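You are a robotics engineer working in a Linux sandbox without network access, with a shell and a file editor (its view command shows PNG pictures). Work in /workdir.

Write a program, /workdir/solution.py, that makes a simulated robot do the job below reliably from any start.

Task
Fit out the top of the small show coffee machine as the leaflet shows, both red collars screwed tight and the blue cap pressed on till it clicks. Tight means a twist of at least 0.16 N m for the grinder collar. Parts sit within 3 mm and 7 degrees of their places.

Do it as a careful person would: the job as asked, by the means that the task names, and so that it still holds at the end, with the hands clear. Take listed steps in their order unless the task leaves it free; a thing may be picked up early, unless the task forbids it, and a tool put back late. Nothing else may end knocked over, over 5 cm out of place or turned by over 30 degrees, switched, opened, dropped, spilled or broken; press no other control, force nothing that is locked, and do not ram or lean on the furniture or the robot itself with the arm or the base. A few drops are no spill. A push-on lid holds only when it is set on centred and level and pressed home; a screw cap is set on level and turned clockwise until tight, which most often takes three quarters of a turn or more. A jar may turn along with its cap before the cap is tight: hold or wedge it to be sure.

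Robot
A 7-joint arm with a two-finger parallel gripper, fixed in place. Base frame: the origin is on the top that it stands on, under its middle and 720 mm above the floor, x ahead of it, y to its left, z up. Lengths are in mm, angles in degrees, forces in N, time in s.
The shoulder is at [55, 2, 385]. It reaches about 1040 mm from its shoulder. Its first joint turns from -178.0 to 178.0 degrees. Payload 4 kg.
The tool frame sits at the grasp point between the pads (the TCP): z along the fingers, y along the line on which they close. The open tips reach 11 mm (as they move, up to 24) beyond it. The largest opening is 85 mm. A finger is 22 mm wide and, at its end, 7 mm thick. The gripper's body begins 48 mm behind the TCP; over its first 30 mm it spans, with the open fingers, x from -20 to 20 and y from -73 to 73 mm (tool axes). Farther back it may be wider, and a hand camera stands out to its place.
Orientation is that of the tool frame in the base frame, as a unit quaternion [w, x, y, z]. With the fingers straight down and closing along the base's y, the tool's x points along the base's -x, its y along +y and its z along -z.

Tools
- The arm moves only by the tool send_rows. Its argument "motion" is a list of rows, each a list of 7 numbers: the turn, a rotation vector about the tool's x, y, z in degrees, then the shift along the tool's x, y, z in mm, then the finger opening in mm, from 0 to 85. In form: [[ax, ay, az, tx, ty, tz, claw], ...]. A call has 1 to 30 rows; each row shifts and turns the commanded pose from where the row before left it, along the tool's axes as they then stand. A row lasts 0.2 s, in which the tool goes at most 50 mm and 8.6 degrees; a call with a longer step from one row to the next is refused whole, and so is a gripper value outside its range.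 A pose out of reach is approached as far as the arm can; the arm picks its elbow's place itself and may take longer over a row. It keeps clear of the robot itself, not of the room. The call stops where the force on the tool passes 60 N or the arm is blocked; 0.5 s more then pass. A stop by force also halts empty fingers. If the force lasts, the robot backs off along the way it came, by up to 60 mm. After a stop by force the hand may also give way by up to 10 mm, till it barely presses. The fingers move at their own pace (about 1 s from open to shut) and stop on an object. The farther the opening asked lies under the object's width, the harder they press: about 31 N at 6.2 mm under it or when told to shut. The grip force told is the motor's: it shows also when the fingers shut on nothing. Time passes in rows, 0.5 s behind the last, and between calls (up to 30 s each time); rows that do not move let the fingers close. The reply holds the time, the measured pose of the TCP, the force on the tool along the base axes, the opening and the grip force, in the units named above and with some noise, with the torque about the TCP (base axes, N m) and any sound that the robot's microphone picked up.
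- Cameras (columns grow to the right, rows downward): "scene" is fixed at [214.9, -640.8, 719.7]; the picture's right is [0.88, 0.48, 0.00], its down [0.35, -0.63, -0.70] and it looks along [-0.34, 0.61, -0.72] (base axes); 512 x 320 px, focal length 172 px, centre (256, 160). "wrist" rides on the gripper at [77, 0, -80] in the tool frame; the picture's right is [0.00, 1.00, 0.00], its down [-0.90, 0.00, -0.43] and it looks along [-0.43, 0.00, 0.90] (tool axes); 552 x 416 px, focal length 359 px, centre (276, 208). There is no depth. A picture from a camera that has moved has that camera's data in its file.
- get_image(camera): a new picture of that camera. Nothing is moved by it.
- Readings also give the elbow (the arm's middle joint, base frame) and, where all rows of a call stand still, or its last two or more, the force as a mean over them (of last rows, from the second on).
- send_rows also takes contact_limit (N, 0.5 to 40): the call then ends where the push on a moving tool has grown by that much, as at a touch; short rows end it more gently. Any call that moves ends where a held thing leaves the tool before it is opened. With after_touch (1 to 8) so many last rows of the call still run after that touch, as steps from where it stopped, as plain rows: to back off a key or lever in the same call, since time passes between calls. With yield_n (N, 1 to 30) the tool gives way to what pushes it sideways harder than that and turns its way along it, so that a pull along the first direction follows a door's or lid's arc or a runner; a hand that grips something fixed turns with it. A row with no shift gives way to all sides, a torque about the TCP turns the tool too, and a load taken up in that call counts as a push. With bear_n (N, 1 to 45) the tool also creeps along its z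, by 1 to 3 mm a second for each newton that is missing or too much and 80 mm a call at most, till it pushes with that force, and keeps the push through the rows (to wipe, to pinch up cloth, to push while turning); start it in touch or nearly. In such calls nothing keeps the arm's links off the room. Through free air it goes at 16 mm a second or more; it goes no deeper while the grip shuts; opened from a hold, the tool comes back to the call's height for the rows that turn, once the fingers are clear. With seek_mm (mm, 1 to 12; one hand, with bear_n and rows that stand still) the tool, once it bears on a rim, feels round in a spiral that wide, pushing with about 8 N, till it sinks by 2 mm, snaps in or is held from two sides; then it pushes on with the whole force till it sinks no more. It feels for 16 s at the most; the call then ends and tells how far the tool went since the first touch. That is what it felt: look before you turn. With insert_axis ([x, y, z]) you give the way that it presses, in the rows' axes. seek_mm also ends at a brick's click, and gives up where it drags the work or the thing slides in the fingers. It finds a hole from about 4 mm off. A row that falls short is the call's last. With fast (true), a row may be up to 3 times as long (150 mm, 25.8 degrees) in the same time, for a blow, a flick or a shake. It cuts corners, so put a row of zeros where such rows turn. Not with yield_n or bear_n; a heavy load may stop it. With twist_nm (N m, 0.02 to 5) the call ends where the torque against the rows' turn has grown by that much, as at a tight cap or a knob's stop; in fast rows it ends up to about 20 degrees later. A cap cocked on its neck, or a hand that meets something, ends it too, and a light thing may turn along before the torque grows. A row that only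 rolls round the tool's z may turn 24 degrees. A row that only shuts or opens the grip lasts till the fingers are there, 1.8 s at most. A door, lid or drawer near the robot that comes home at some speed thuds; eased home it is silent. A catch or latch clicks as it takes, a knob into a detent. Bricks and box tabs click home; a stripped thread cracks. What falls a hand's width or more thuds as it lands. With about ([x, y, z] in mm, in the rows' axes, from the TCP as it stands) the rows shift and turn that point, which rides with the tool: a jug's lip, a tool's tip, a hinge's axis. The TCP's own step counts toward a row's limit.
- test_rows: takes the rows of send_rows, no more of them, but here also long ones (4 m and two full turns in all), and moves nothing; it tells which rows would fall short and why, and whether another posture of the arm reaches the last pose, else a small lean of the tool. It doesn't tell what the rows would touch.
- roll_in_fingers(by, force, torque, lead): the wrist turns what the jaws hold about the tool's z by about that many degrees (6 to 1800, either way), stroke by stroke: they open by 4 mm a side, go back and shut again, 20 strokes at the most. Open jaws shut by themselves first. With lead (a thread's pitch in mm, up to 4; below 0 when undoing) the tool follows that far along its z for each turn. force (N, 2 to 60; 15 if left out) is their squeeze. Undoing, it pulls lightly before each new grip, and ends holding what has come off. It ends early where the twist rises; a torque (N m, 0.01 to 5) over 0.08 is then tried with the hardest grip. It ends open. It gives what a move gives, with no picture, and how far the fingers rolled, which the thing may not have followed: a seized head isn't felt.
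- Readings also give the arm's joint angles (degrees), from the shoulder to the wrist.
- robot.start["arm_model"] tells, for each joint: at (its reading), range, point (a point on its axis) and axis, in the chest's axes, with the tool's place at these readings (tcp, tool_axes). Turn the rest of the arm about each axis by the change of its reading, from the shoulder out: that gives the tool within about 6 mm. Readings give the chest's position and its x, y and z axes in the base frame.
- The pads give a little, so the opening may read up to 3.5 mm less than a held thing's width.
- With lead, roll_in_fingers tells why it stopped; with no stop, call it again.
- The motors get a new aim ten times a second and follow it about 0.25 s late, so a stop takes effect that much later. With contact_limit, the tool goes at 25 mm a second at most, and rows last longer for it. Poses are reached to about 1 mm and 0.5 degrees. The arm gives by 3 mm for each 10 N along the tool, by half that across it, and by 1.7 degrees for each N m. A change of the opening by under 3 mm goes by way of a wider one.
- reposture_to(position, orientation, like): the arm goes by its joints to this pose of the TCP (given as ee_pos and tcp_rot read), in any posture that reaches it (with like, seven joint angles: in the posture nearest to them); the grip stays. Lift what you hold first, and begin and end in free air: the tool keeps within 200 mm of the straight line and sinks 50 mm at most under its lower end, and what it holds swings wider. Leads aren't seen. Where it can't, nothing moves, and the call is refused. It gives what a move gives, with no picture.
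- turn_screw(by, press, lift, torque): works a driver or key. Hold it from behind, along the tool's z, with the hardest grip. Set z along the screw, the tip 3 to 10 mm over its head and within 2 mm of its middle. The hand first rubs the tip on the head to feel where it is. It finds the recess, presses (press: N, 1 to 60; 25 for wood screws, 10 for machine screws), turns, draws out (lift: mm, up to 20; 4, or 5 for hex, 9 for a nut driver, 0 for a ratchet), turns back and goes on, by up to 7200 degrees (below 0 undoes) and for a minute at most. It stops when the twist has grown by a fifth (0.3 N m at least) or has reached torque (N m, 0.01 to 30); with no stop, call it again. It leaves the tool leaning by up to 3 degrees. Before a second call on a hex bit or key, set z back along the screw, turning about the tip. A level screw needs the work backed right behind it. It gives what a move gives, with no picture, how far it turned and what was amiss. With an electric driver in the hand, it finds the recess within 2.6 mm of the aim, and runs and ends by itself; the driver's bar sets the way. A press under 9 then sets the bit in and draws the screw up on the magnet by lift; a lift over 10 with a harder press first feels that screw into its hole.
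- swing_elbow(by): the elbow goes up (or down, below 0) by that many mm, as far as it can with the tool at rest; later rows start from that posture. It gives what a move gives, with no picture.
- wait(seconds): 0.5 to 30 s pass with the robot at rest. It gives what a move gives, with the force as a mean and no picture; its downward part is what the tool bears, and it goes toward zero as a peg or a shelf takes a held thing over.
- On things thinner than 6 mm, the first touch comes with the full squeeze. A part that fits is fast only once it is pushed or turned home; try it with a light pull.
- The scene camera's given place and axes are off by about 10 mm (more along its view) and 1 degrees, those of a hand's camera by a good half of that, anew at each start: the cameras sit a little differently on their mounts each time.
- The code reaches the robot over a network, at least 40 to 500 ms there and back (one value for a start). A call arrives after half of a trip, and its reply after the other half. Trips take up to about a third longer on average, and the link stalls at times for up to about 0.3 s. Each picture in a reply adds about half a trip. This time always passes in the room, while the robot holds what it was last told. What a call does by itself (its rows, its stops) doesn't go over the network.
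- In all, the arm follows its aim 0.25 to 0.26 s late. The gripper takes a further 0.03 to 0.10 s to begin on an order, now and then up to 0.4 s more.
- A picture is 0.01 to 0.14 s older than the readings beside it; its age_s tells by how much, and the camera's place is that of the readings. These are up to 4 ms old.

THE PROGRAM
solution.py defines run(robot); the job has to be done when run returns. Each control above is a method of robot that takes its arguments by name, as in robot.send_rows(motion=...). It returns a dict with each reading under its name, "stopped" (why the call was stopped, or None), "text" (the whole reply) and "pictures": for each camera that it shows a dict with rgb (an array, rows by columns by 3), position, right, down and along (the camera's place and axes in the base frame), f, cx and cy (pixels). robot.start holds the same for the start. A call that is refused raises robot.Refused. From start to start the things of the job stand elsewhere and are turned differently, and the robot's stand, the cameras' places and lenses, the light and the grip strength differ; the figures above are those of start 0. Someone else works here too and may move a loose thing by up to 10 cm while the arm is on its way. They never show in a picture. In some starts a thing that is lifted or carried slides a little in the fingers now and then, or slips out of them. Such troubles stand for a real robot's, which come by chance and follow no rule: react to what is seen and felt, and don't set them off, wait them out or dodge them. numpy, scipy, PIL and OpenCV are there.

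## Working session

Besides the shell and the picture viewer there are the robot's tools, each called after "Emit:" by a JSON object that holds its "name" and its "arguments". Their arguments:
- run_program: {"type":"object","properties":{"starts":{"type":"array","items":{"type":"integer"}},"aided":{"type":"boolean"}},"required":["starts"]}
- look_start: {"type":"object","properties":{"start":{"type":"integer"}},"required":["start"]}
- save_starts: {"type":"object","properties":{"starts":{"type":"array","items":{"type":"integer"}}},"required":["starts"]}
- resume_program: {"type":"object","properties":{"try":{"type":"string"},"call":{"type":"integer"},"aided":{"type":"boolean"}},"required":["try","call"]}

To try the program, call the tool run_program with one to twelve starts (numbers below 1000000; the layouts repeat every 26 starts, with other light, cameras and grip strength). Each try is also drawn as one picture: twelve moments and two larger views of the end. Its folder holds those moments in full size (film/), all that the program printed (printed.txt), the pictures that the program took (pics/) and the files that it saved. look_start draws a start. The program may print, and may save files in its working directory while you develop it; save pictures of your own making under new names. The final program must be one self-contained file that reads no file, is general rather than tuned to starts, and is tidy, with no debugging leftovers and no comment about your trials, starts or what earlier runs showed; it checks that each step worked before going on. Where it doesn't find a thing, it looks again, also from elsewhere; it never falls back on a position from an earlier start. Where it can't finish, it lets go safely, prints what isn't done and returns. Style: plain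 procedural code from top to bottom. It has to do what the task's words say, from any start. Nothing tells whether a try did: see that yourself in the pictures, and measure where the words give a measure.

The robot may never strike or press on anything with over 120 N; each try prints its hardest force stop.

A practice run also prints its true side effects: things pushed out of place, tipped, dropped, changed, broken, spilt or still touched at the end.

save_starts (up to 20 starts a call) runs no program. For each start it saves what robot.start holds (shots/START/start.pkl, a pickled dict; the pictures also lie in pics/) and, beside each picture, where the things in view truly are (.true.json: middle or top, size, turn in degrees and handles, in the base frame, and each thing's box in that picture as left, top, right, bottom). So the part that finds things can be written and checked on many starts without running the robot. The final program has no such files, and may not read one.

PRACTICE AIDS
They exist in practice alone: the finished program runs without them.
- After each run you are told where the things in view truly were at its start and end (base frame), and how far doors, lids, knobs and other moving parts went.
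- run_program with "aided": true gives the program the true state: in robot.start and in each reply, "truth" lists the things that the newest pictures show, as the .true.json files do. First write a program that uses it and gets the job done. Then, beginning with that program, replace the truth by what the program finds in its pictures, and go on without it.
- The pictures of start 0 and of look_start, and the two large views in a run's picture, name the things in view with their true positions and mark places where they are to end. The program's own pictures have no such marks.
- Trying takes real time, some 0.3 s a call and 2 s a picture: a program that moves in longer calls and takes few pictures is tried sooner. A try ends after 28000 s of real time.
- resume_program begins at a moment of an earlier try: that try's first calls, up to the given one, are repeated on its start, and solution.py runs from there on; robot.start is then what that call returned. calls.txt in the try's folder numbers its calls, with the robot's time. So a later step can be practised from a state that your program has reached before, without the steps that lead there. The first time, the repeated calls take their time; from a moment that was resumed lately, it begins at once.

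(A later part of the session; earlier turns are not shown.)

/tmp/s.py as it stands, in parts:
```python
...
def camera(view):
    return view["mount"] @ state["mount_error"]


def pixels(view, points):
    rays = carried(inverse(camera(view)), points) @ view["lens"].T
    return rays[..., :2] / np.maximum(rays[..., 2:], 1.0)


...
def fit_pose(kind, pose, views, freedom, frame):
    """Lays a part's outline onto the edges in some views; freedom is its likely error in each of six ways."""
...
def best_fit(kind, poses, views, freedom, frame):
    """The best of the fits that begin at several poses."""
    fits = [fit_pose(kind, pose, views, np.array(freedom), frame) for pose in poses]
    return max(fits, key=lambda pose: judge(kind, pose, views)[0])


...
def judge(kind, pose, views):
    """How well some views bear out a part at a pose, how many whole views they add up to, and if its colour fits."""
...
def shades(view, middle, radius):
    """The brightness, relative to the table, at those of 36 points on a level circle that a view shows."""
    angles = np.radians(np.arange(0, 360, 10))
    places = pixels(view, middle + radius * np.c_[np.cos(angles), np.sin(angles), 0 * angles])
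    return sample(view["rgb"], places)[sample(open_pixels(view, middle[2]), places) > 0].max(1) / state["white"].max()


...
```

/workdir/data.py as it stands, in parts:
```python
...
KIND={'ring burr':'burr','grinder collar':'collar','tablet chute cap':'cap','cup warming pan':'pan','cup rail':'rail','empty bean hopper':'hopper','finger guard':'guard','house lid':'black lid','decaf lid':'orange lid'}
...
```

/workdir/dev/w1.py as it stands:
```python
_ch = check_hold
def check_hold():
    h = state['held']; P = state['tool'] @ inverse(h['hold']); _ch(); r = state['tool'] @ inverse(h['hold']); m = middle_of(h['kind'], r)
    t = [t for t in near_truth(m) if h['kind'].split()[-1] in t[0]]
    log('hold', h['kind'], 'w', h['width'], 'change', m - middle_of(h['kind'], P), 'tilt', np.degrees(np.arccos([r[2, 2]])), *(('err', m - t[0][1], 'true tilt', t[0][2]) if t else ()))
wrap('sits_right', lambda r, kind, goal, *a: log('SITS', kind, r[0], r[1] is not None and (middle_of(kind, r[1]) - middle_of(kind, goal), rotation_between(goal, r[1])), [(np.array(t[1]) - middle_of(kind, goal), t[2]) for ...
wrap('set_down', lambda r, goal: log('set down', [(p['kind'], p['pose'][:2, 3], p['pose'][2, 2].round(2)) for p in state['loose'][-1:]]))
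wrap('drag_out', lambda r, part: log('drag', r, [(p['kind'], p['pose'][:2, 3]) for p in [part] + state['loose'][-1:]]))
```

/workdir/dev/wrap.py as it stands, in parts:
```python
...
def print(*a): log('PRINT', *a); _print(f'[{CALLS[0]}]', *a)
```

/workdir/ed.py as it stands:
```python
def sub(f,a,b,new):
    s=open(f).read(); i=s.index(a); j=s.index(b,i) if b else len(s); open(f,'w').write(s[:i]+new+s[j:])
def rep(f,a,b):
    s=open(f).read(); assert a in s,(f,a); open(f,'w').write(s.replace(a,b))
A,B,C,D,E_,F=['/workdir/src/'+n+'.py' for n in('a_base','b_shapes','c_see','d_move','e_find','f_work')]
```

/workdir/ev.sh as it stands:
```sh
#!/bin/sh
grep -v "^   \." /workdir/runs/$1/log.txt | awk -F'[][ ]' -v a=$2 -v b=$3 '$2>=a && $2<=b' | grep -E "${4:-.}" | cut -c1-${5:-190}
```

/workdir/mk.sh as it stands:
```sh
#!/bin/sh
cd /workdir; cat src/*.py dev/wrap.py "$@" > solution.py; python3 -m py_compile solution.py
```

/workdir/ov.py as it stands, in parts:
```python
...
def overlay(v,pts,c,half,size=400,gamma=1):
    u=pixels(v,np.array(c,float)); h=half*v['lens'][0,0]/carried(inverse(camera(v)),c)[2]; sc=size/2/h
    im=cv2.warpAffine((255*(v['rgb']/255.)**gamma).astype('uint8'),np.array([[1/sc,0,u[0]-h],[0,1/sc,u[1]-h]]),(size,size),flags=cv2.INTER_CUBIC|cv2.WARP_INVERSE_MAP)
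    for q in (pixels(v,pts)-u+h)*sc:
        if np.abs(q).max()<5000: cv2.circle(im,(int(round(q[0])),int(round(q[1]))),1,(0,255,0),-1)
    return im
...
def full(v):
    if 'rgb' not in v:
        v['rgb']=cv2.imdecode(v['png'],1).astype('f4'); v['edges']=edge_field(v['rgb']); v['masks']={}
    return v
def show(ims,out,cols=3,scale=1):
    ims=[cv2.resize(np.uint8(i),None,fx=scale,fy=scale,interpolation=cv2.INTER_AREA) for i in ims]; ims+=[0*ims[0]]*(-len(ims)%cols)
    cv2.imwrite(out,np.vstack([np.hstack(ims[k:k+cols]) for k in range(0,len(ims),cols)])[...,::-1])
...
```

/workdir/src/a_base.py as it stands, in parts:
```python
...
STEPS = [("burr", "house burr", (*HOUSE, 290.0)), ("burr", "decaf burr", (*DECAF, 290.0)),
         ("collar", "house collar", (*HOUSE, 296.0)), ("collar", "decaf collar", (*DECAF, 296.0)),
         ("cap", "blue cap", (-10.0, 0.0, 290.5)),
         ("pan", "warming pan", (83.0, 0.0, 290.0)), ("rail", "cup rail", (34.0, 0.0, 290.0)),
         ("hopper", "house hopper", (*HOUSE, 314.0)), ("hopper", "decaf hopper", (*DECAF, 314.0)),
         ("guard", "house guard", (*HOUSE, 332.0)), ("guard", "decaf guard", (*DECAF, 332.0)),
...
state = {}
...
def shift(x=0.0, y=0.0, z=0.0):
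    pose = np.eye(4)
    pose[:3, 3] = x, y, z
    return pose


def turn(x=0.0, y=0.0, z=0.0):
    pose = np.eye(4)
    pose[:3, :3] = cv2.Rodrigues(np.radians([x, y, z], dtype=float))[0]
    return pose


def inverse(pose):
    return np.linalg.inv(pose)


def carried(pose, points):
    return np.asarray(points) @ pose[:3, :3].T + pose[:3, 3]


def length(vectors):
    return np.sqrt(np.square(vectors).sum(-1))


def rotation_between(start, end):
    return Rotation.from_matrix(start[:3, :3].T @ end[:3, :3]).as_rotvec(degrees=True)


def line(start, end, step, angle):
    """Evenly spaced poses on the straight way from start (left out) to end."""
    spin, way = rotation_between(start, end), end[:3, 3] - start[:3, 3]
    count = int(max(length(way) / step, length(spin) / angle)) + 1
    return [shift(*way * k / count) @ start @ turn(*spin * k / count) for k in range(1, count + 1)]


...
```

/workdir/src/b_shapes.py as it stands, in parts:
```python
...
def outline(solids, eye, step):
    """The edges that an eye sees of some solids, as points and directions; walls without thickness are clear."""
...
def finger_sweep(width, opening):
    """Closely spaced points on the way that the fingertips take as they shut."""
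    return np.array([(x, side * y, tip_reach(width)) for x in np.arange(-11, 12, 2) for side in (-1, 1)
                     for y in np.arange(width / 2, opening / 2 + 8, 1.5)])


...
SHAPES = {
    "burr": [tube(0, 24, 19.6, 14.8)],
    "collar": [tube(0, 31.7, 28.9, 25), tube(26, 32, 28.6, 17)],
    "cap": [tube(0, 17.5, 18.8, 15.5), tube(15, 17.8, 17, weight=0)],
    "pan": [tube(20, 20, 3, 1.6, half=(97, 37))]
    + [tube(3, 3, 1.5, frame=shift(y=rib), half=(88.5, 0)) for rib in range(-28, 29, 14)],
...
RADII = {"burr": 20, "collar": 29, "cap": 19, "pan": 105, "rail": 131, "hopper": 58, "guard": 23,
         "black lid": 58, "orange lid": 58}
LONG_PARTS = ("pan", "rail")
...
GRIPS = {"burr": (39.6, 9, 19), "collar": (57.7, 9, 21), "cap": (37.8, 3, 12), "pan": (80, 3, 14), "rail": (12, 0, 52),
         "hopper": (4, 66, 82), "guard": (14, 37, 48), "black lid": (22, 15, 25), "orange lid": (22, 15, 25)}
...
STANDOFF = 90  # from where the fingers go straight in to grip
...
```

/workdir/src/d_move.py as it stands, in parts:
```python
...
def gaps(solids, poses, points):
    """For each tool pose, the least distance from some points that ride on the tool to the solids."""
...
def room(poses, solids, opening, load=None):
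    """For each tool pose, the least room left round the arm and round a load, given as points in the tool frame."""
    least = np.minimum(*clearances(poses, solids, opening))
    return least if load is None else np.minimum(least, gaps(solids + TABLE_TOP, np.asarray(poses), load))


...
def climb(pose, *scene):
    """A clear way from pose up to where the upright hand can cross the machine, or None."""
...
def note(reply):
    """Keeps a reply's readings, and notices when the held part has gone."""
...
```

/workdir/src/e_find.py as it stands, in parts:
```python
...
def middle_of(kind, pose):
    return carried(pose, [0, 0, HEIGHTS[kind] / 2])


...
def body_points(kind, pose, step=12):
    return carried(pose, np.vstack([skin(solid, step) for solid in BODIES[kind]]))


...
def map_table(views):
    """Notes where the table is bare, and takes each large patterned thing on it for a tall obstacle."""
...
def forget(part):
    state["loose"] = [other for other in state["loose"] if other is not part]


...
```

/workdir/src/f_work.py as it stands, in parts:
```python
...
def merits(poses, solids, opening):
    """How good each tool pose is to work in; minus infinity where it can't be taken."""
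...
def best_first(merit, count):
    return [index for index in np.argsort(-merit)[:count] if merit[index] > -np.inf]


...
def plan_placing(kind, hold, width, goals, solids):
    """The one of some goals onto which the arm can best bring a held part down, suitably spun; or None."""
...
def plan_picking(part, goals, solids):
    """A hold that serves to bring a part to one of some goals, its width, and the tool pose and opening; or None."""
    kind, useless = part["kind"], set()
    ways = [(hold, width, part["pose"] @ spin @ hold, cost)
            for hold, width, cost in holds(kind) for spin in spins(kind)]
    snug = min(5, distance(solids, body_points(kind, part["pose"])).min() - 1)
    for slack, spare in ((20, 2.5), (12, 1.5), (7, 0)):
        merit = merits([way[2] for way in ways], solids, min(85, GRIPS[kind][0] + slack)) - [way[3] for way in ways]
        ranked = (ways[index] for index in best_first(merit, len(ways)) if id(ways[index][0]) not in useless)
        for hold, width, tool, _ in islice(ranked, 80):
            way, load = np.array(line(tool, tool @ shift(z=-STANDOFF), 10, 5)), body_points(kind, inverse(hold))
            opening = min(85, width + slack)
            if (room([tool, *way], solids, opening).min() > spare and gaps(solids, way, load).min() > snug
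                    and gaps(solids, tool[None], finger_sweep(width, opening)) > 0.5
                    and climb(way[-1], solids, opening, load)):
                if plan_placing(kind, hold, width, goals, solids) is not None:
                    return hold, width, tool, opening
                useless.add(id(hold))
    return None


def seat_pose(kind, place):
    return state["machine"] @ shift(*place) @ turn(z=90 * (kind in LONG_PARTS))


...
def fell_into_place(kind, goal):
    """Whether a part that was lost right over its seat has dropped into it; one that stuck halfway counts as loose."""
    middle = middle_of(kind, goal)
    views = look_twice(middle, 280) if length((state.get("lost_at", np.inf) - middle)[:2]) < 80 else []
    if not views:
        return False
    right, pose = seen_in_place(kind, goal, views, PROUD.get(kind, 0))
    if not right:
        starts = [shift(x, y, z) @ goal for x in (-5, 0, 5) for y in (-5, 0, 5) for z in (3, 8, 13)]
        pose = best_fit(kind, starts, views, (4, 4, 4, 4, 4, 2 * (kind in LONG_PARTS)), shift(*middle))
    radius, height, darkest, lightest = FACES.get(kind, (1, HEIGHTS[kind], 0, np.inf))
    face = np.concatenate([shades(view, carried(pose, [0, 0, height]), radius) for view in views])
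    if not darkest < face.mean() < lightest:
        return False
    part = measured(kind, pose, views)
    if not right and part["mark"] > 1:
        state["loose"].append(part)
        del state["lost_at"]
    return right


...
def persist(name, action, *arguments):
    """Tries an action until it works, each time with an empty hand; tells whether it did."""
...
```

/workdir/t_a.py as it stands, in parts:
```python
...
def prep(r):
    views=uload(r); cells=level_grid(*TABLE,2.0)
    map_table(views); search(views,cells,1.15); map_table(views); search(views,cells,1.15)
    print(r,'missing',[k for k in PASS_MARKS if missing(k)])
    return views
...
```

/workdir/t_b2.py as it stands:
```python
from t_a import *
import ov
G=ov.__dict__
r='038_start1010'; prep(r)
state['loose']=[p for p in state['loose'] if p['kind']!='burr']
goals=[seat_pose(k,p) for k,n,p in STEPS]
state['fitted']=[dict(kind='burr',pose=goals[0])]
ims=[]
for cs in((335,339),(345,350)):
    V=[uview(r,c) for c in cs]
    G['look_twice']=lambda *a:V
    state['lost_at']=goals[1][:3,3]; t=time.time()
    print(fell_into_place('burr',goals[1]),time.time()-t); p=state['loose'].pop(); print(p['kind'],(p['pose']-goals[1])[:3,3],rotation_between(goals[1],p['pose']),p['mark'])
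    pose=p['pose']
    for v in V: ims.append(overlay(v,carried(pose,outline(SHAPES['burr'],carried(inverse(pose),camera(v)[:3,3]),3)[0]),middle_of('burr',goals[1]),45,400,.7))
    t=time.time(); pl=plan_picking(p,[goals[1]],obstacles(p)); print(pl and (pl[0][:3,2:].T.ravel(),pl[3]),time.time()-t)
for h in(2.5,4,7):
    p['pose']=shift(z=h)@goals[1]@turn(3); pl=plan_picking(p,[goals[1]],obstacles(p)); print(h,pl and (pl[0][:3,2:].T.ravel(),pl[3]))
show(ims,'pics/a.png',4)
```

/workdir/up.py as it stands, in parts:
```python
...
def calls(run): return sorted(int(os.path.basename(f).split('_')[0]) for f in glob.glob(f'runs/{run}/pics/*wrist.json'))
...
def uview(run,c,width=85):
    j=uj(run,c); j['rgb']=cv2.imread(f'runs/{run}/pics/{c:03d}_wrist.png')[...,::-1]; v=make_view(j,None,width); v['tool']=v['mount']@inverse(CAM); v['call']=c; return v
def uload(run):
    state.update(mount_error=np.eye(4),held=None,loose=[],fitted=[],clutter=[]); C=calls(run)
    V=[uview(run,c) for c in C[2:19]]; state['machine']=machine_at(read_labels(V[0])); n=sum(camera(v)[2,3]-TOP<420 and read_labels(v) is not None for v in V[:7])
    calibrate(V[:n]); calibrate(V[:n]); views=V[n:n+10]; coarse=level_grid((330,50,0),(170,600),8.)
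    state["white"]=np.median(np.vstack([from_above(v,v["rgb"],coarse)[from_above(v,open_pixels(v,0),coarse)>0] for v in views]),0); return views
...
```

View /workdir/pics/a.png

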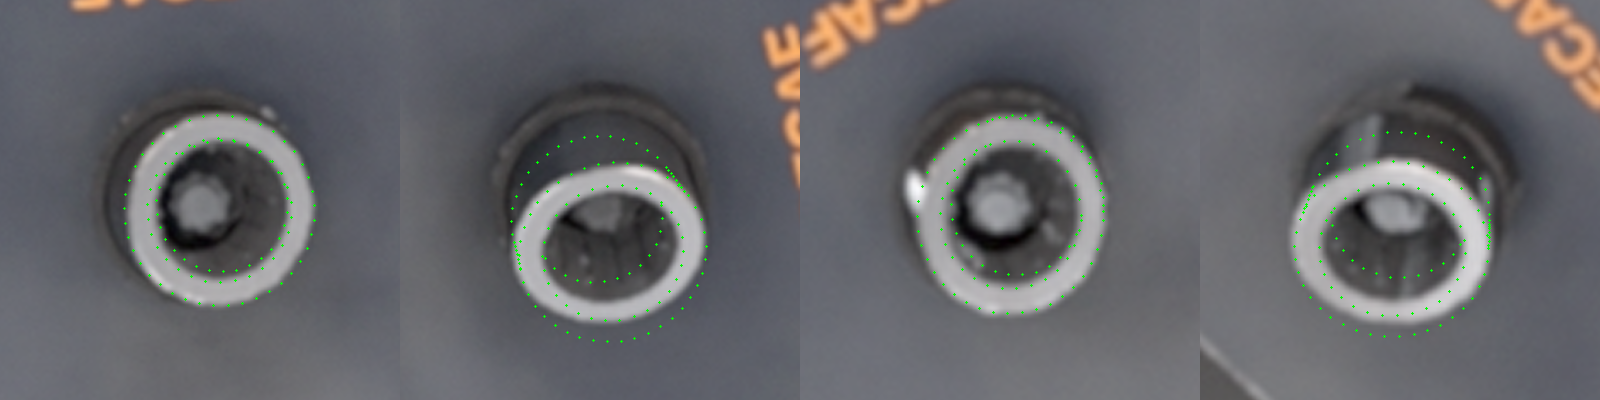

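```bash
cd /workdir && export OMP_NUM_THREADS=1 OPENBLAS_NUM_THREADS=1 && cat > t_b3.py <<'EOF'
from t_a import *
r='038_start1010'; uload(r)
goals=[seat_pose(k,p) for k,n,p in STEPS]; goal=goals[1]; middle=middle_of('burr',goal)
ims=[]
for cs in((335,339),(345,350)):
    V=[uview(r,c) for c in cs]; R=[]
    for x in(-5,0,5):
     for y in(-5,0,5):
      for z in(3,8,13):
        p=fit_pose('burr',shift(x,y,z)@goal,V,np.array((4,4,4,4,4,0)),shift(*middle))
        p2=fit_pose('burr',p,V,np.array((4,4,4,6,6,0)),shift(*carried(p,[0,0,24])))
        R.append((judge('burr',p,V)[0],judge('burr',p2,V)[0],(x,y,z),middle_of('burr',p2)-middle,rotation_between(goal,p2),np.array([shades(v,carried(p2,[0,0,24]),17.2).mean() for v in V]),np.array([judge('burr',p2,[v])[0] for v in V]),p2))
    R.sort(key=lambda r:-r[5].sum())
    for q in R[:5]: print(*q[:-1])
    print()
    for q in sorted(R,key=lambda r:-r[1])[:4]: print(*q[:-1])
    print('--')
    pose=R[0][-1]
    for v in V: ims.append(overlay(v,carried(pose,outline(SHAPES['burr'],carried(inverse(pose),camera(v)[:3,3]),3)[0]),middle_of('burr',goals[1]),45,400,.7))
show(ims,'pics/a.png',4)
EOF
python3 t_b3.py
```

```text
0.7002706847609379 0.7239515195852235 (0, -5, 3) [-0.44 -3.84  3.24] [1.27 4.79 0.05] [0.67 0.72] [0.91 0.54]
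0.5909377242935419 0.7016965540731385 (0, -5, 8) [-0.52 -4.37  3.14] [-1.8   5.33 -0.05] [0.68 0.71] [0.89 0.52]
0.7074227752851554 0.7183854913836655 (5, -5, 13) [ 1.42 -4.1  10.49] [ 0.16  0.1  -0.  ] [0.67 0.62] [0.87 0.57]
0.7638139056940709 0.733311198555945 (0, -5, 13) [-0.24 -4.42 10.9 ] [-1.35  8.73 -0.01] [0.67 0.62] [0.97 0.5 ]
0.5655732629875503 0.5883238164840892 (0, 0, 13) [ 1.03  1.44 13.24] [4.31 2.43 0.02] [0.4  0.63] [0.5  0.68]

0.7638139056940709 0.733311198555945 (0, -5, 13) [-0.24 -4.42 10.9 ] [-1.35  8.73 -0.01] [0.67 0.62] [0.97 0.5 ]
0.7002706847609379 0.7239515195852235 (0, -5, 3) [-0.44 -3.84  3.24] [1.27 4.79 0.05] [0.67 0.72] [0.91 0.54]
0.7074227752851554 0.7183854913836655 (5, -5, 13) [ 1.42 -4.1  10.49] [ 0.16  0.1  -0.  ] [0.67 0.62] [0.87 0.57]
0.5909377242935419 0.7016965540731385 (0, -5, 8) [-0.52 -4.37  3.14] [-1.8   5.33 -0.05] [0.68 0.71] [0.89 0.52]
--
0.7482886469863625 0.8546535652539959 (0, -5, 3) [-0.79 -2.61  5.13] [ 8.69  5.79 -0.08] [0.7  0.81] [0.93 0.78]
0.7619579212013946 0.8275810857414361 (0, -5, 8) [-1.19 -2.49  4.91] [ 9.05  7.76 -0.1 ] [0.7  0.81] [0.87 0.79]
0.6778072173147862 0.8258593194945232 (5, -5, 8) [ 1.71 -2.92  7.51] [ 8.53 -1.83 -0.18] [0.7 0.8] [0.85 0.8 ]
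0.7435130659531842 0.8397774828951206 (5, -5, 13) [ 1.4  -2.73  7.72] [ 9.15 -0.4  -0.09] [0.7 0.8] [0.88 0.8 ]
0.802110451674104 0.767978407040619 (0, -5, 13) [-0.43 -3.88 11.18] [ 6.58 13.48  0.07] [0.7  0.75] [0.99 0.54]

0.7482886469863625 0.8546535652539959 (0, -5, 3) [-0.79 -2.61  5.13] [ 8.69  5.79 -0.08] [0.7  0.81] [0.93 0.78]
0.7435130659531842 0.8397774828951206 (5, -5, 13) [ 1.4  -2.73  7.72] [ 9.15 -0.4  -0.09] [0.7 0.8] [0.88 0.8 ]
0.7619579212013946 0.8275810857414361 (0, -5, 8) [-1.19 -2.49  4.91] [ 9.05  7.76 -0.1 ] [0.7  0.81] [0.87 0.79]
0.6778072173147862 0.8258593194945232 (5, -5, 8) [ 1.71 -2.92  7.51] [ 8.53 -1.83 -0.18] [0.7 0.8] [0.85 0.8 ]
--
```

View /workdir/pics/a.png

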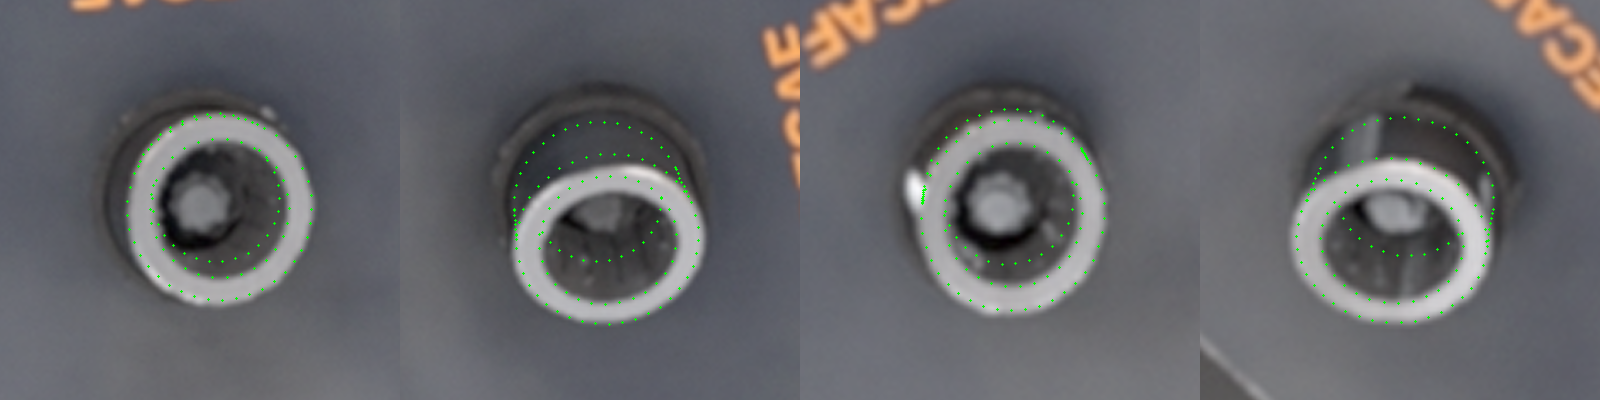

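```bash
cd /workdir && export OMP_NUM_THREADS=1 OPENBLAS_NUM_THREADS=1 && python3 - <<'EOF'
from ed import *
rep(F,'''        starts = [shift(x, y, z) @ goal for x in (-5, 0, 5) for y in (-5, 0, 5) for z in (3, 8, 13)]
        pose = best_fit(kind, starts, views, (4, 4, 4, 4, 4, 2 * (kind in LONG_PARTS)), shift(*middle))
''','''        tilt = 280 / RADII[kind]
        starts = [shift(z=z) @ goal @ askew for x in (-1, 0, 1) for y in (-1, 0, 1) for z in (3, 8, 13)
                  for askew in (shift(5 * x, 5 * y), turn(tilt * x, tilt * y))]
        pose = best_fit(kind, starts, views, (4, 4, 4, 8, 8, 2 * (kind in LONG_PARTS)), shift(*middle))
''')
EOF
python3 t_b2.py
```

```text
038_start1010 missing []
False 1.7417447566986084
burr [0.72 3.02 9.03] [17.4   0.62 -0.03] 1.672755312335363
(array([-0.14, -0.  , -0.99,  1.94,  0.  , 32.77]), 59.6) 0.20032596588134766
False 1.5547733306884766
burr [0.44 0.82 8.01] [13.3   2.03  0.07] 1.4732073022030576
(array([-0.14, -0.  , -0.99,  1.94,  0.  , 32.77]), 59.6) 0.3090071678161621
2.5 (array([ 0.  , -0.  , -1.  ,  0.  ,  0.  , 37.46]), 46.6)
4 None
7 (array([ 0.  , -0.  , -1.  ,  0.  ,  0.  , 31.46]), 59.6)
```

View /workdir/pics/a.png

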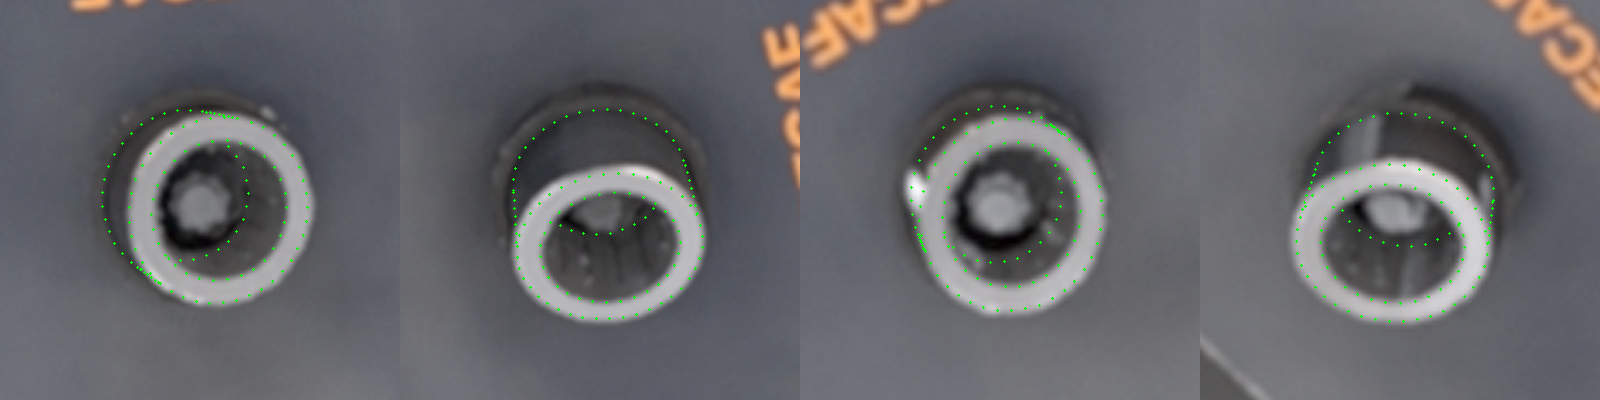

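```bash
cd /workdir && export OMP_NUM_THREADS=1 OPENBLAS_NUM_THREADS=1 && python3 - <<'EOF'
from ed import *
sub(F,'    for slack, spare in','def seat_pose','''    tools, costs = (np.array([way[index] for way in ways]) for index in (2, 3))
    for slack, spare in ((20, 2.5), (12, 1.5), (7, 0)):
        opening = min(85, GRIPS[kind][0] + slack)
        merit = merits(tools, solids, opening) - costs
        merit[gaps(solids, tools, finger_sweep(GRIPS[kind][0], opening)) < 0.5] = -np.inf
        ranked = (ways[index] for index in best_first(merit, len(ways)) if id(ways[index][0]) not in useless)
        for hold, width, tool, _ in islice(ranked, 80):
            way, load = np.array(line(tool, tool @ shift(z=-STANDOFF), 10, 5)), body_points(kind, inverse(hold))
            opening = min(85, width + slack)
            if (room([tool, *way], solids, opening).min() > spare and gaps(solids, way, load).min() > snug
                    and climb(way[-1], solids, opening, load)):
                if plan_placing(kind, hold, width, goals, solids) is not None:
                    return hold, width, tool, opening
                useless.add(id(hold))
    return None


''')
EOF
python3 t_b2.py; cat > t_fp.py <<'EOF'
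from ov import *
import ov,os
G=ov.__dict__
for f in sorted(glob.glob('runs/0[2-3]*/views.pkl')):
    r=f.split('/')[1]
    try: V=load(r)
    except Exception: continue
    if not V or 'who' not in V[0] or 'fitted' not in V[0]: continue
    S=[v for v in V if 'fell_into_place' in v['who']]
    for a,b in zip(S[::2],S[1::2]):
        n=len(a['fitted']); k,_,p=STEPS[n]; g=seat_pose(k,p); W=[full(a),full(b)]
        G['look_twice']=lambda *x:W; state['lost_at']=g[:3,3]; state['loose']=[]; t=time.time()
        ok=fell_into_place(k,g)
        T=[(np.array(t['centre'])-middle_of(k,g),t.get('tilt')) for t in b['truth'] or [] if KIND.get(t['name'])==k and length(np.array(t['centre'])-middle_of(k,g))<60]
        print(r,a['call'],k,ok,[(middle_of(k,q['pose'])-middle_of(k,g),round(np.degrees(np.arccos(min(1,q['pose'][2,2])))),round(float(q['mark']),2)) for q in state['loose']],'TRUE',T,round(time.time()-t,1))
EOF
python3 t_fp.py
```

```text
038_start1010 missing []
False 1.5932652950286865
burr [0.72 3.02 9.03] [17.4   0.62 -0.03] 1.672755312335363
(array([-0.14, -0.  , -0.99,  1.94,  0.  , 32.77]), 59.6) 0.2012035846710205
False 1.3935904502868652
burr [0.44 0.82 8.01] [13.3   2.03  0.07] 1.4732073022030576
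(array([-0.14, -0.  , -0.99,  1.94,  0.  , 32.77]), 59.6) 0.2013864517211914
2.5 (array([ 0.  , -0.  , -1.  ,  0.  ,  0.  , 37.46]), 59.6)
4 (array([ 0.  , -0.  , -1.  ,  0.  ,  0.  , 37.46]), 59.6)
7 (array([ 0.  , -0.  , -1.  ,  0.  ,  0.  , 31.46]), 59.6)
036_start132 7 cap False [] TRUE [] 1.5
```

```bash
cd /workdir && export OMP_NUM_THREADS=1 OPENBLAS_NUM_THREADS=1 && cat > t_fp.py <<'EOF'
# empty seats: use any two close views that show the seat before its part is fitted
from ov import *
import ov,os
G=ov.__dict__
res={}
for f in sorted(glob.glob('runs/037*/views.pkl')):
    r=f.split('/')[1]; V=load(r)
    for n,(k,_,p) in enumerate(STEPS):
        g=seat_pose(k,p); m=middle_of(k,g)
        need={2:1,3:2,7:3,8:4,9:8,10:9,11:10,12:11}.get(n,0)
        S=[v for v in V if need<=len(v['fitted'])<=n and not v['held'] and length(camera(v)[:3,3]-m)<380 and (np.abs(pixels(v,m)-[276,170])<[200,120]).all()]
        if len(S)<2: continue
        a=S[-1]; b=max(S,key=lambda v:length(camera(v)[:3,3]-camera(a)[:3,3])); W=[full(a),full(b)]
        G['look_twice']=lambda *x:W; state['lost_at']=g[:3,3]; state['loose']=[]
        ok=fell_into_place(k,g); res.setdefault(k,[]).append(int(ok)+2*len(state['loose']))
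        if ok or state['loose']: print(r,a['call'],b['call'],k,ok,[(middle_of(k,q['pose'])-middle_of(k,g),round(np.degrees(np.arccos(min(1,q['pose'][2,2])))),round(float(q['mark']),2)) for q in state['loose']],length(camera(b)[:3,3]-camera(a)[:3,3]))
print(res)
EOF
python3 t_fp.py
```

```text
{'burr': [0, 0, 0, 0, 0, 0, 0, 0, 0, 0, 0, 0, 0, 0, 0, 0, 0, 0, 0, 0, 0, 0, 0, 0], 'cap': [0, 0, 0, 0, 0, 0, 0, 0, 0, 0, 0, 0], 'pan': [0, 0, 0, 0, 0, 0, 0, 0, 0, 0, 0, 0], 'rail': [0, 0, 0, 0, 0, 0, 0, 0, 0, 0, 0, 0], 'hopper': [0, 0, 0, 0, 0, 0, 0, 0, 0, 0, 0, 0, 0, 0, 0, 0, 0, 0, 0, 0, 0, 0], 'guard': [0, 0, 0, 0, 0, 0], 'collar': [0, 0, 0, 0, 0, 0, 0, 0, 0, 0, 0, 0, 0, 0], 'orange lid': [0]}
```

```bash
cd /workdir && export OMP_NUM_THREADS=1 OPENBLAS_NUM_THREADS=1 && sed -n 257,264p runs/038_start1007/calls.txt | cut -c1-200; sed -n 328,334p runs/038_start1010/calls.txt | cut -c1-200; cat > mkres2.py <<'EOF'
# mkres2.py run call nfitted nsteps : resume an unaided run just after a slip
from t_a import *
import base64,zlib
r,nf,n=sys.argv[1],int(sys.argv[2]),int(sys.argv[3])
views=prep(r); map_table(views)
for k,name,place in STEPS[:nf+1]: forget(max([p for p in state['loose'] if p['kind']==k],key=lambda part: np.sign(place[1]) * part["pose"][1, 3]))
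for p in state['loose']: p['doubtful']=False
S={k:state[k] for k in('mount_error','machine','white','table','bare','clutter','loose')}
open('dev/r.py','w').write(f'''
import base64,zlib
def _run(robot):
    state.clear()
    state.update(robot=robot, claw=85, sounds="", held=None, fitted=[])
    state.update(pickle.loads(zlib.decompress(base64.b64decode({base64.b64encode(zlib.compress(pickle.dumps(S)))!r}))))
    note(robot.start); state['lost_at']=state['tool'][:3,3]
    steps = [(name, kind, seat_pose(kind, place)) for kind, name, place in STEPS]
    state['fitted']=[dict(kind=k,pose=g,fast=True) for _,k,g in steps[:{nf}]]
    for name,kind,goal in steps[{nf}:{nf+n}]:
        print(name,persist(name,fit,kind,goal))
''')
EOF
python3 mkres2.py 038_start1007 4 2 && ./mk.sh dev/w1.py dev/r.py
```

```text
257 736.8 s reposture_to
258 737.1 s get_image
259 740.1 s send_rows
260 742.5 s send_rows
261 745.0 s send_rows
262 747.9 s reposture_to
263 748.2 s get_image
264 752.3 s send_rows
328 767.0 s send_rows
329 769.4 s reposture_to
330 772.0 s send_rows
331 773.7 s reposture_to
332 774.0 s get_image
333 776.7 s send_rows
334 779.1 s send_rows
038_start1007 missing []
```

```bash
cd /workdir && python3 - <<'EOF'
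import glob,os
for r,lo,hi in(('1007',240,282),('1010',315,346),('1005',220,241)):
    P=sorted(int(os.path.basename(f).split('_')[0]) for f in glob.glob(f'runs/038_start{r}/pics/*wrist.json'))
    L=[l.split() for l in open(f'runs/038_start{r}/calls.txt')]
    Cc=[int(l[0]) for l in L if l[-1]=='get_image']
    print(r,len(P),len(Cc),P[:3],Cc[:3]); P=P[len(P)-len(Cc):]
    m=[(p,c) for p,c in zip(P,Cc) if lo<=p<=hi]; print(m)
    print([(l[0],l[1],l[-1][:4]) for l in L if m[0][1]<=int(l[0])<=m[-1][1]])
EOF
```

```text
1007 83 82 [0, 3, 4] [2, 3, 7]
[(243, 202), (248, 207), (252, 211), (255, 213), (265, 223), (269, 227), (274, 231), (279, 236), (281, 238)]
[('202', '610.7', 'get_'), ('203', '614.7', 'send'), ('204', '617.6', 'send'), ('205', '620.5', 'send'), ('206', '623.1', 'send'), ('207', '623.5', 'get_'), ('208', '626.0', 'send'), ('209', '627.9', 'repo'), ('210', '629.8', 'send'), ('211', '630.1', 'get_'), ('212', '634.2', 'send'), ('213', '634.6', 'get_'), ('214', '636.0', 'send'), ('215', '638.2', 'send'), ('216', '640.4', 'send'), ('217', '643.5', 'send'), ('218', '646.5', 'send'), ('219', '649.3', 'send'), ('220', '651.8', 'send'), ('221', '654.3', 'send'), ('222', '656.6', 'send'), ('223', '657.0', 'get_'), ('224', '660.1', 'send'), ('225', '662.9', 'send'), ('226', '664.8', 'repo'), ('227', '665.1', 'get_'), ('228', '668.7', 'send'), ('229', '671.4', 'send'), ('230', '674.8', 'repo'), ('231', '675.2', 'get_'), ('232', '678.3', 'send'), ('233', '680.5', 'repo'), ('234', '683.4', 'send'), ('235', '685.3', 'repo'), ('236', '685.7', 'get_'), ('237', '692.1', 'send'), ('238', '692.5', 'get_')]
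1010 325 324 [0, 3, 4] [2, 3, 7]
[(318, 273), (320, 275), (329, 284), (335, 289), (339, 293), (345, 299)]
[('273', '623.5', 'get_'), ('274', '626.7', 'send'), ('275', '627.1', 'get_'), ('276', '628.4', 'send'), ('277', '630.9', 'send'), ('278', '632.8', 'send'), ('279', '635.4', 'send'), ('280', '638.6', 'send'), ('281', '640.5', 'repo'), ('282', '643.4', 'send'), ('283', '646.2', 'send'), ('284', '646.5', 'get_'), ('285', '649.6', 'send'), ('286', '652.1', 'send'), ('287', '654.7', 'send'), ('288', '657.1', 'send'), ('289', '657.4', 'get_'), ('290', '660.4', 'send'), ('291', '663.3', 'send'), ('292', '665.9', 'repo'), ('293', '666.2', 'get_'), ('294', '669.0', 'send'), ('295', '671.4', 'send'), ('296', '673.2', 'repo'), ('297', '675.4', 'send'), ('298', '677.0', 'repo'), ('299', '677.3', 'get_')]
1005 139 138 [0, 3, 4] [2, 3, 7]
[(220, 182), (224, 185), (226, 187), (236, 197), (240, 200)]
[('182', '580.6', 'get_'), ('183', '583.1', 'send'), ('184', '585.0', 'send'), ('185', '585.4', 'get_'), ('186', '588.7', 'send'), ('187', '589.1', 'get_'), ('188', '590.4', 'send'), ('189', '592.9', 'send'), ('190', '595.1', 'send'), ('191', '597.8', 'send'), ('192', '600.7', 'send'), ('193', '602.9', 'send'), ('194', '605.4', 'send'), ('195', '608.1', 'send'), ('196', '610.4', 'send'), ('197', '610.8', 'get_'), ('198', '614.1', 'send'), ('199', '616.8', 'send'), ('200', '617.2', 'get_')]
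```

```bash
cd /workdir && export OMP_NUM_THREADS=1 OPENBLAS_NUM_THREADS=1 && sed -i "s/state\['lost_at'\]=state\['tool'\]\[:3,3\]/state['lost_at']=np.array([{sys.argv[4]}],float)/" mkres2.py && python3 mkres2.py 038_start1007 4 2 450,-290,250 && ./mk.sh dev/w1.py dev/r.py
```

```text
038_start1007 missing []
```

Emit:
{"name": "resume_program", "arguments": {"try": "038_start1007", "call": 222, "aided": true}}

```text
start 1007: the program ran to its end; ended at 815 s after 77 calls; force stops 0; side effects: none; picture: runs/039_start1007/film.png
truly, at the start (base frame, mm): cup warming pan middle [489.0, -216.0, 10.0], turned 89.0 degrees; cup rail middle [495.0, 410.0, 29.0], turned -90.0 degrees; ring burr middle [523.0, -427.0, 12.0], turned 119.0 degrees; empty bean hopper middle [338.0, -221.0, 43.0], turned -14.0 degrees; finger guard middle [339.0, -518.0, 28.0], turned -114.0 degrees; ring burr middle [418.0, 311.0, 12.0], turned 146.0 degrees; empty bean hopper middle [234.0, 333.0, 43.0], turned 176.0 degrees; finger guard middle [436.0, 585.0, 28.0], turned -22.0 degrees; decaf lid middle [147.0, 530.0, 15.0], turned -134.0 degrees; tablet chute cap middle [492.0, -507.0, 10.0], turned -173.0 degrees; grinder collar middle [431.0, -407.0, 16.0], turned 163.0 degrees; grinder collar middle [367.0, 395.0, 16.0], turned 152.0 degrees
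truly, at the end (base frame, mm): cup warming pan middle [410.0, 51.0, 300.0], turned -90.0 degrees; cup rail middle [495.0, 410.0, 29.0], turned -90.0 degrees; ring burr middle [237.0, -22.0, 302.0], turned 155.0 degrees; finger guard middle [339.0, -518.0, 28.0], turned -114.0 degrees; ring burr middle [237.0, 122.0, 302.0], turned 143.0 degrees; empty bean hopper middle [234.0, 333.0, 43.0], turned 176.0 degrees; finger guard middle [436.0, 585.0, 28.0], turned -22.0 degrees; decaf lid middle [147.0, 530.0, 15.0], turned -134.0 degrees; tablet chute cap middle [317.0, 50.0, 300.0], turned -104.0 degrees; grinder collar middle [237.0, -22.0, 312.0], turned -140.0 degrees; grinder collar middle [237.0, 122.0, 312.0], turned 133.0 degrees
[43] blue cap True
[77] warming pan True
```

```bash
cd /workdir && export OMP_NUM_THREADS=1 OPENBLAS_NUM_THREADS=1 && ./ev.sh 039_start1007 0 45 . 200; python3 mkres2.py 038_start1010 1 2 237,122,380 && ./mk.sh dev/w1.py dev/r.py
```

```text
[14 685s] EXAMINE [ 468.9 -271.6    0. ] [('cap', array([ 469.5, -271.7,   14. ]), 0, 1.23)] [('tablet chute cap', [470.0, -272.0, 14.0], 0, -134.0), ('cup warming pan', [489.0, -216.0, 10.0], 0, 89.0
[16 692s] place True 1.38 cap [ 468.9 -271.8   14. ] [('tablet chute cap', [470.0, -272.0, 14.0], 0, -134.0)]
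[16 692s] plan cap ([-0.0, -0.0, -1.0], 'lean', 0, 57.8, array([ 2.9, 27.9]))
[19 697s] place True 1.03 cap [ 469.8 -271.5   14. ] [('tablet chute cap', [470.0, -272.0, 14.0], 0, -134.0)]
[21 701s] place True 1.1 cap [ 469.7 -271.6   14. ] [('tablet chute cap', [470.0, -272.0, 14.0], 0, -134.0)]
[29 718s] hold cap w 38.0 change [ 0.6  0.6 -0.8] tilt [0.4] err [-0.4  0.6 -0.4] true tilt 0
[35 729s] SITS cap True (array([0.7, 0.4, 1.8]), array([-0.1, -0. ,  0. ])) [(array([ 0.5, -0.3,  1. ]), 0)]
[43 744s] SITS cap True (array([0.5, 0.2, 0.4]), array([-0.3, -0.1, -0. ])) [(array([ 0.5, -0.3, -0. ]), 0)]
[43 744s] PRINT blue cap True
038_start1010 missing []
```

Emit:
{"name": "resume_program", "arguments": {"try": "038_start1010", "call": 288, "aided": true}}

```text
start 1010: the program ran to its end; ended at 876 s after 60 calls; force stops 0; side effects: none; picture: runs/040_start1010/film.png
truly, at the start (base frame, mm): cup warming pan middle [485.0, -203.0, 10.0], turned 89.0 degrees; cup rail middle [524.0, 432.0, 29.0], turned 89.0 degrees; empty bean hopper middle [247.0, -273.0, 43.0], turned 68.0 degrees; finger guard middle [478.0, -361.0, 28.0], turned -137.0 degrees; house lid middle [247.0, -459.0, 15.0], turned 71.0 degrees; ring burr middle [425.0, 475.0, 12.0], turned -70.0 degrees; empty bean hopper middle [172.0, 279.0, 43.0], turned 2.0 degrees; finger guard middle [300.0, 242.0, 28.0], turned 39.0 degrees; decaf lid middle [204.0, 427.0, 15.0], turned 93.0 degrees; grinder collar middle [398.0, 288.0, 16.0], turned -71.0 degrees
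truly, at the end (base frame, mm): cup warming pan middle [485.0, -203.0, 10.0], turned 89.0 degrees; cup rail middle [524.0, 432.0, 29.0], turned 89.0 degrees; ring burr middle [237.0, -22.0, 302.0], turned 32.0 degrees; empty bean hopper middle [247.0, -273.0, 43.0], turned 68.0 degrees; finger guard middle [392.0, -360.0, 28.0], turned -138.0 degrees; house lid middle [247.0, -459.0, 15.0], turned 71.0 degrees; ring burr middle [237.0, 123.0, 302.0], turned 169.0 degrees; empty bean hopper middle [172.0, 279.0, 43.0], turned 2.0 degrees; finger guard middle [300.0, 242.0, 28.0], turned 39.0 degrees; decaf lid middle [204.0, 427.0, 15.0], turned 93.0 degrees; tablet chute cap middle [369.0, -447.0, 10.0], turned -120.0 degrees; grinder collar middle [237.0, -22.0, 312.0], turned 121.0 degrees; grinder collar middle [398.0, 288.0, 16.0], turned -71.0 degrees
[25] decaf burr True
[60] house collar True
```

```bash
cd /workdir && cat src/*.py > solution.py && python3 -m py_compile solution.py && awk 'length>120' solution.py | head; cp -r src bak/src_041; wc -l solution.py
```

```text
1644 solution.py
```

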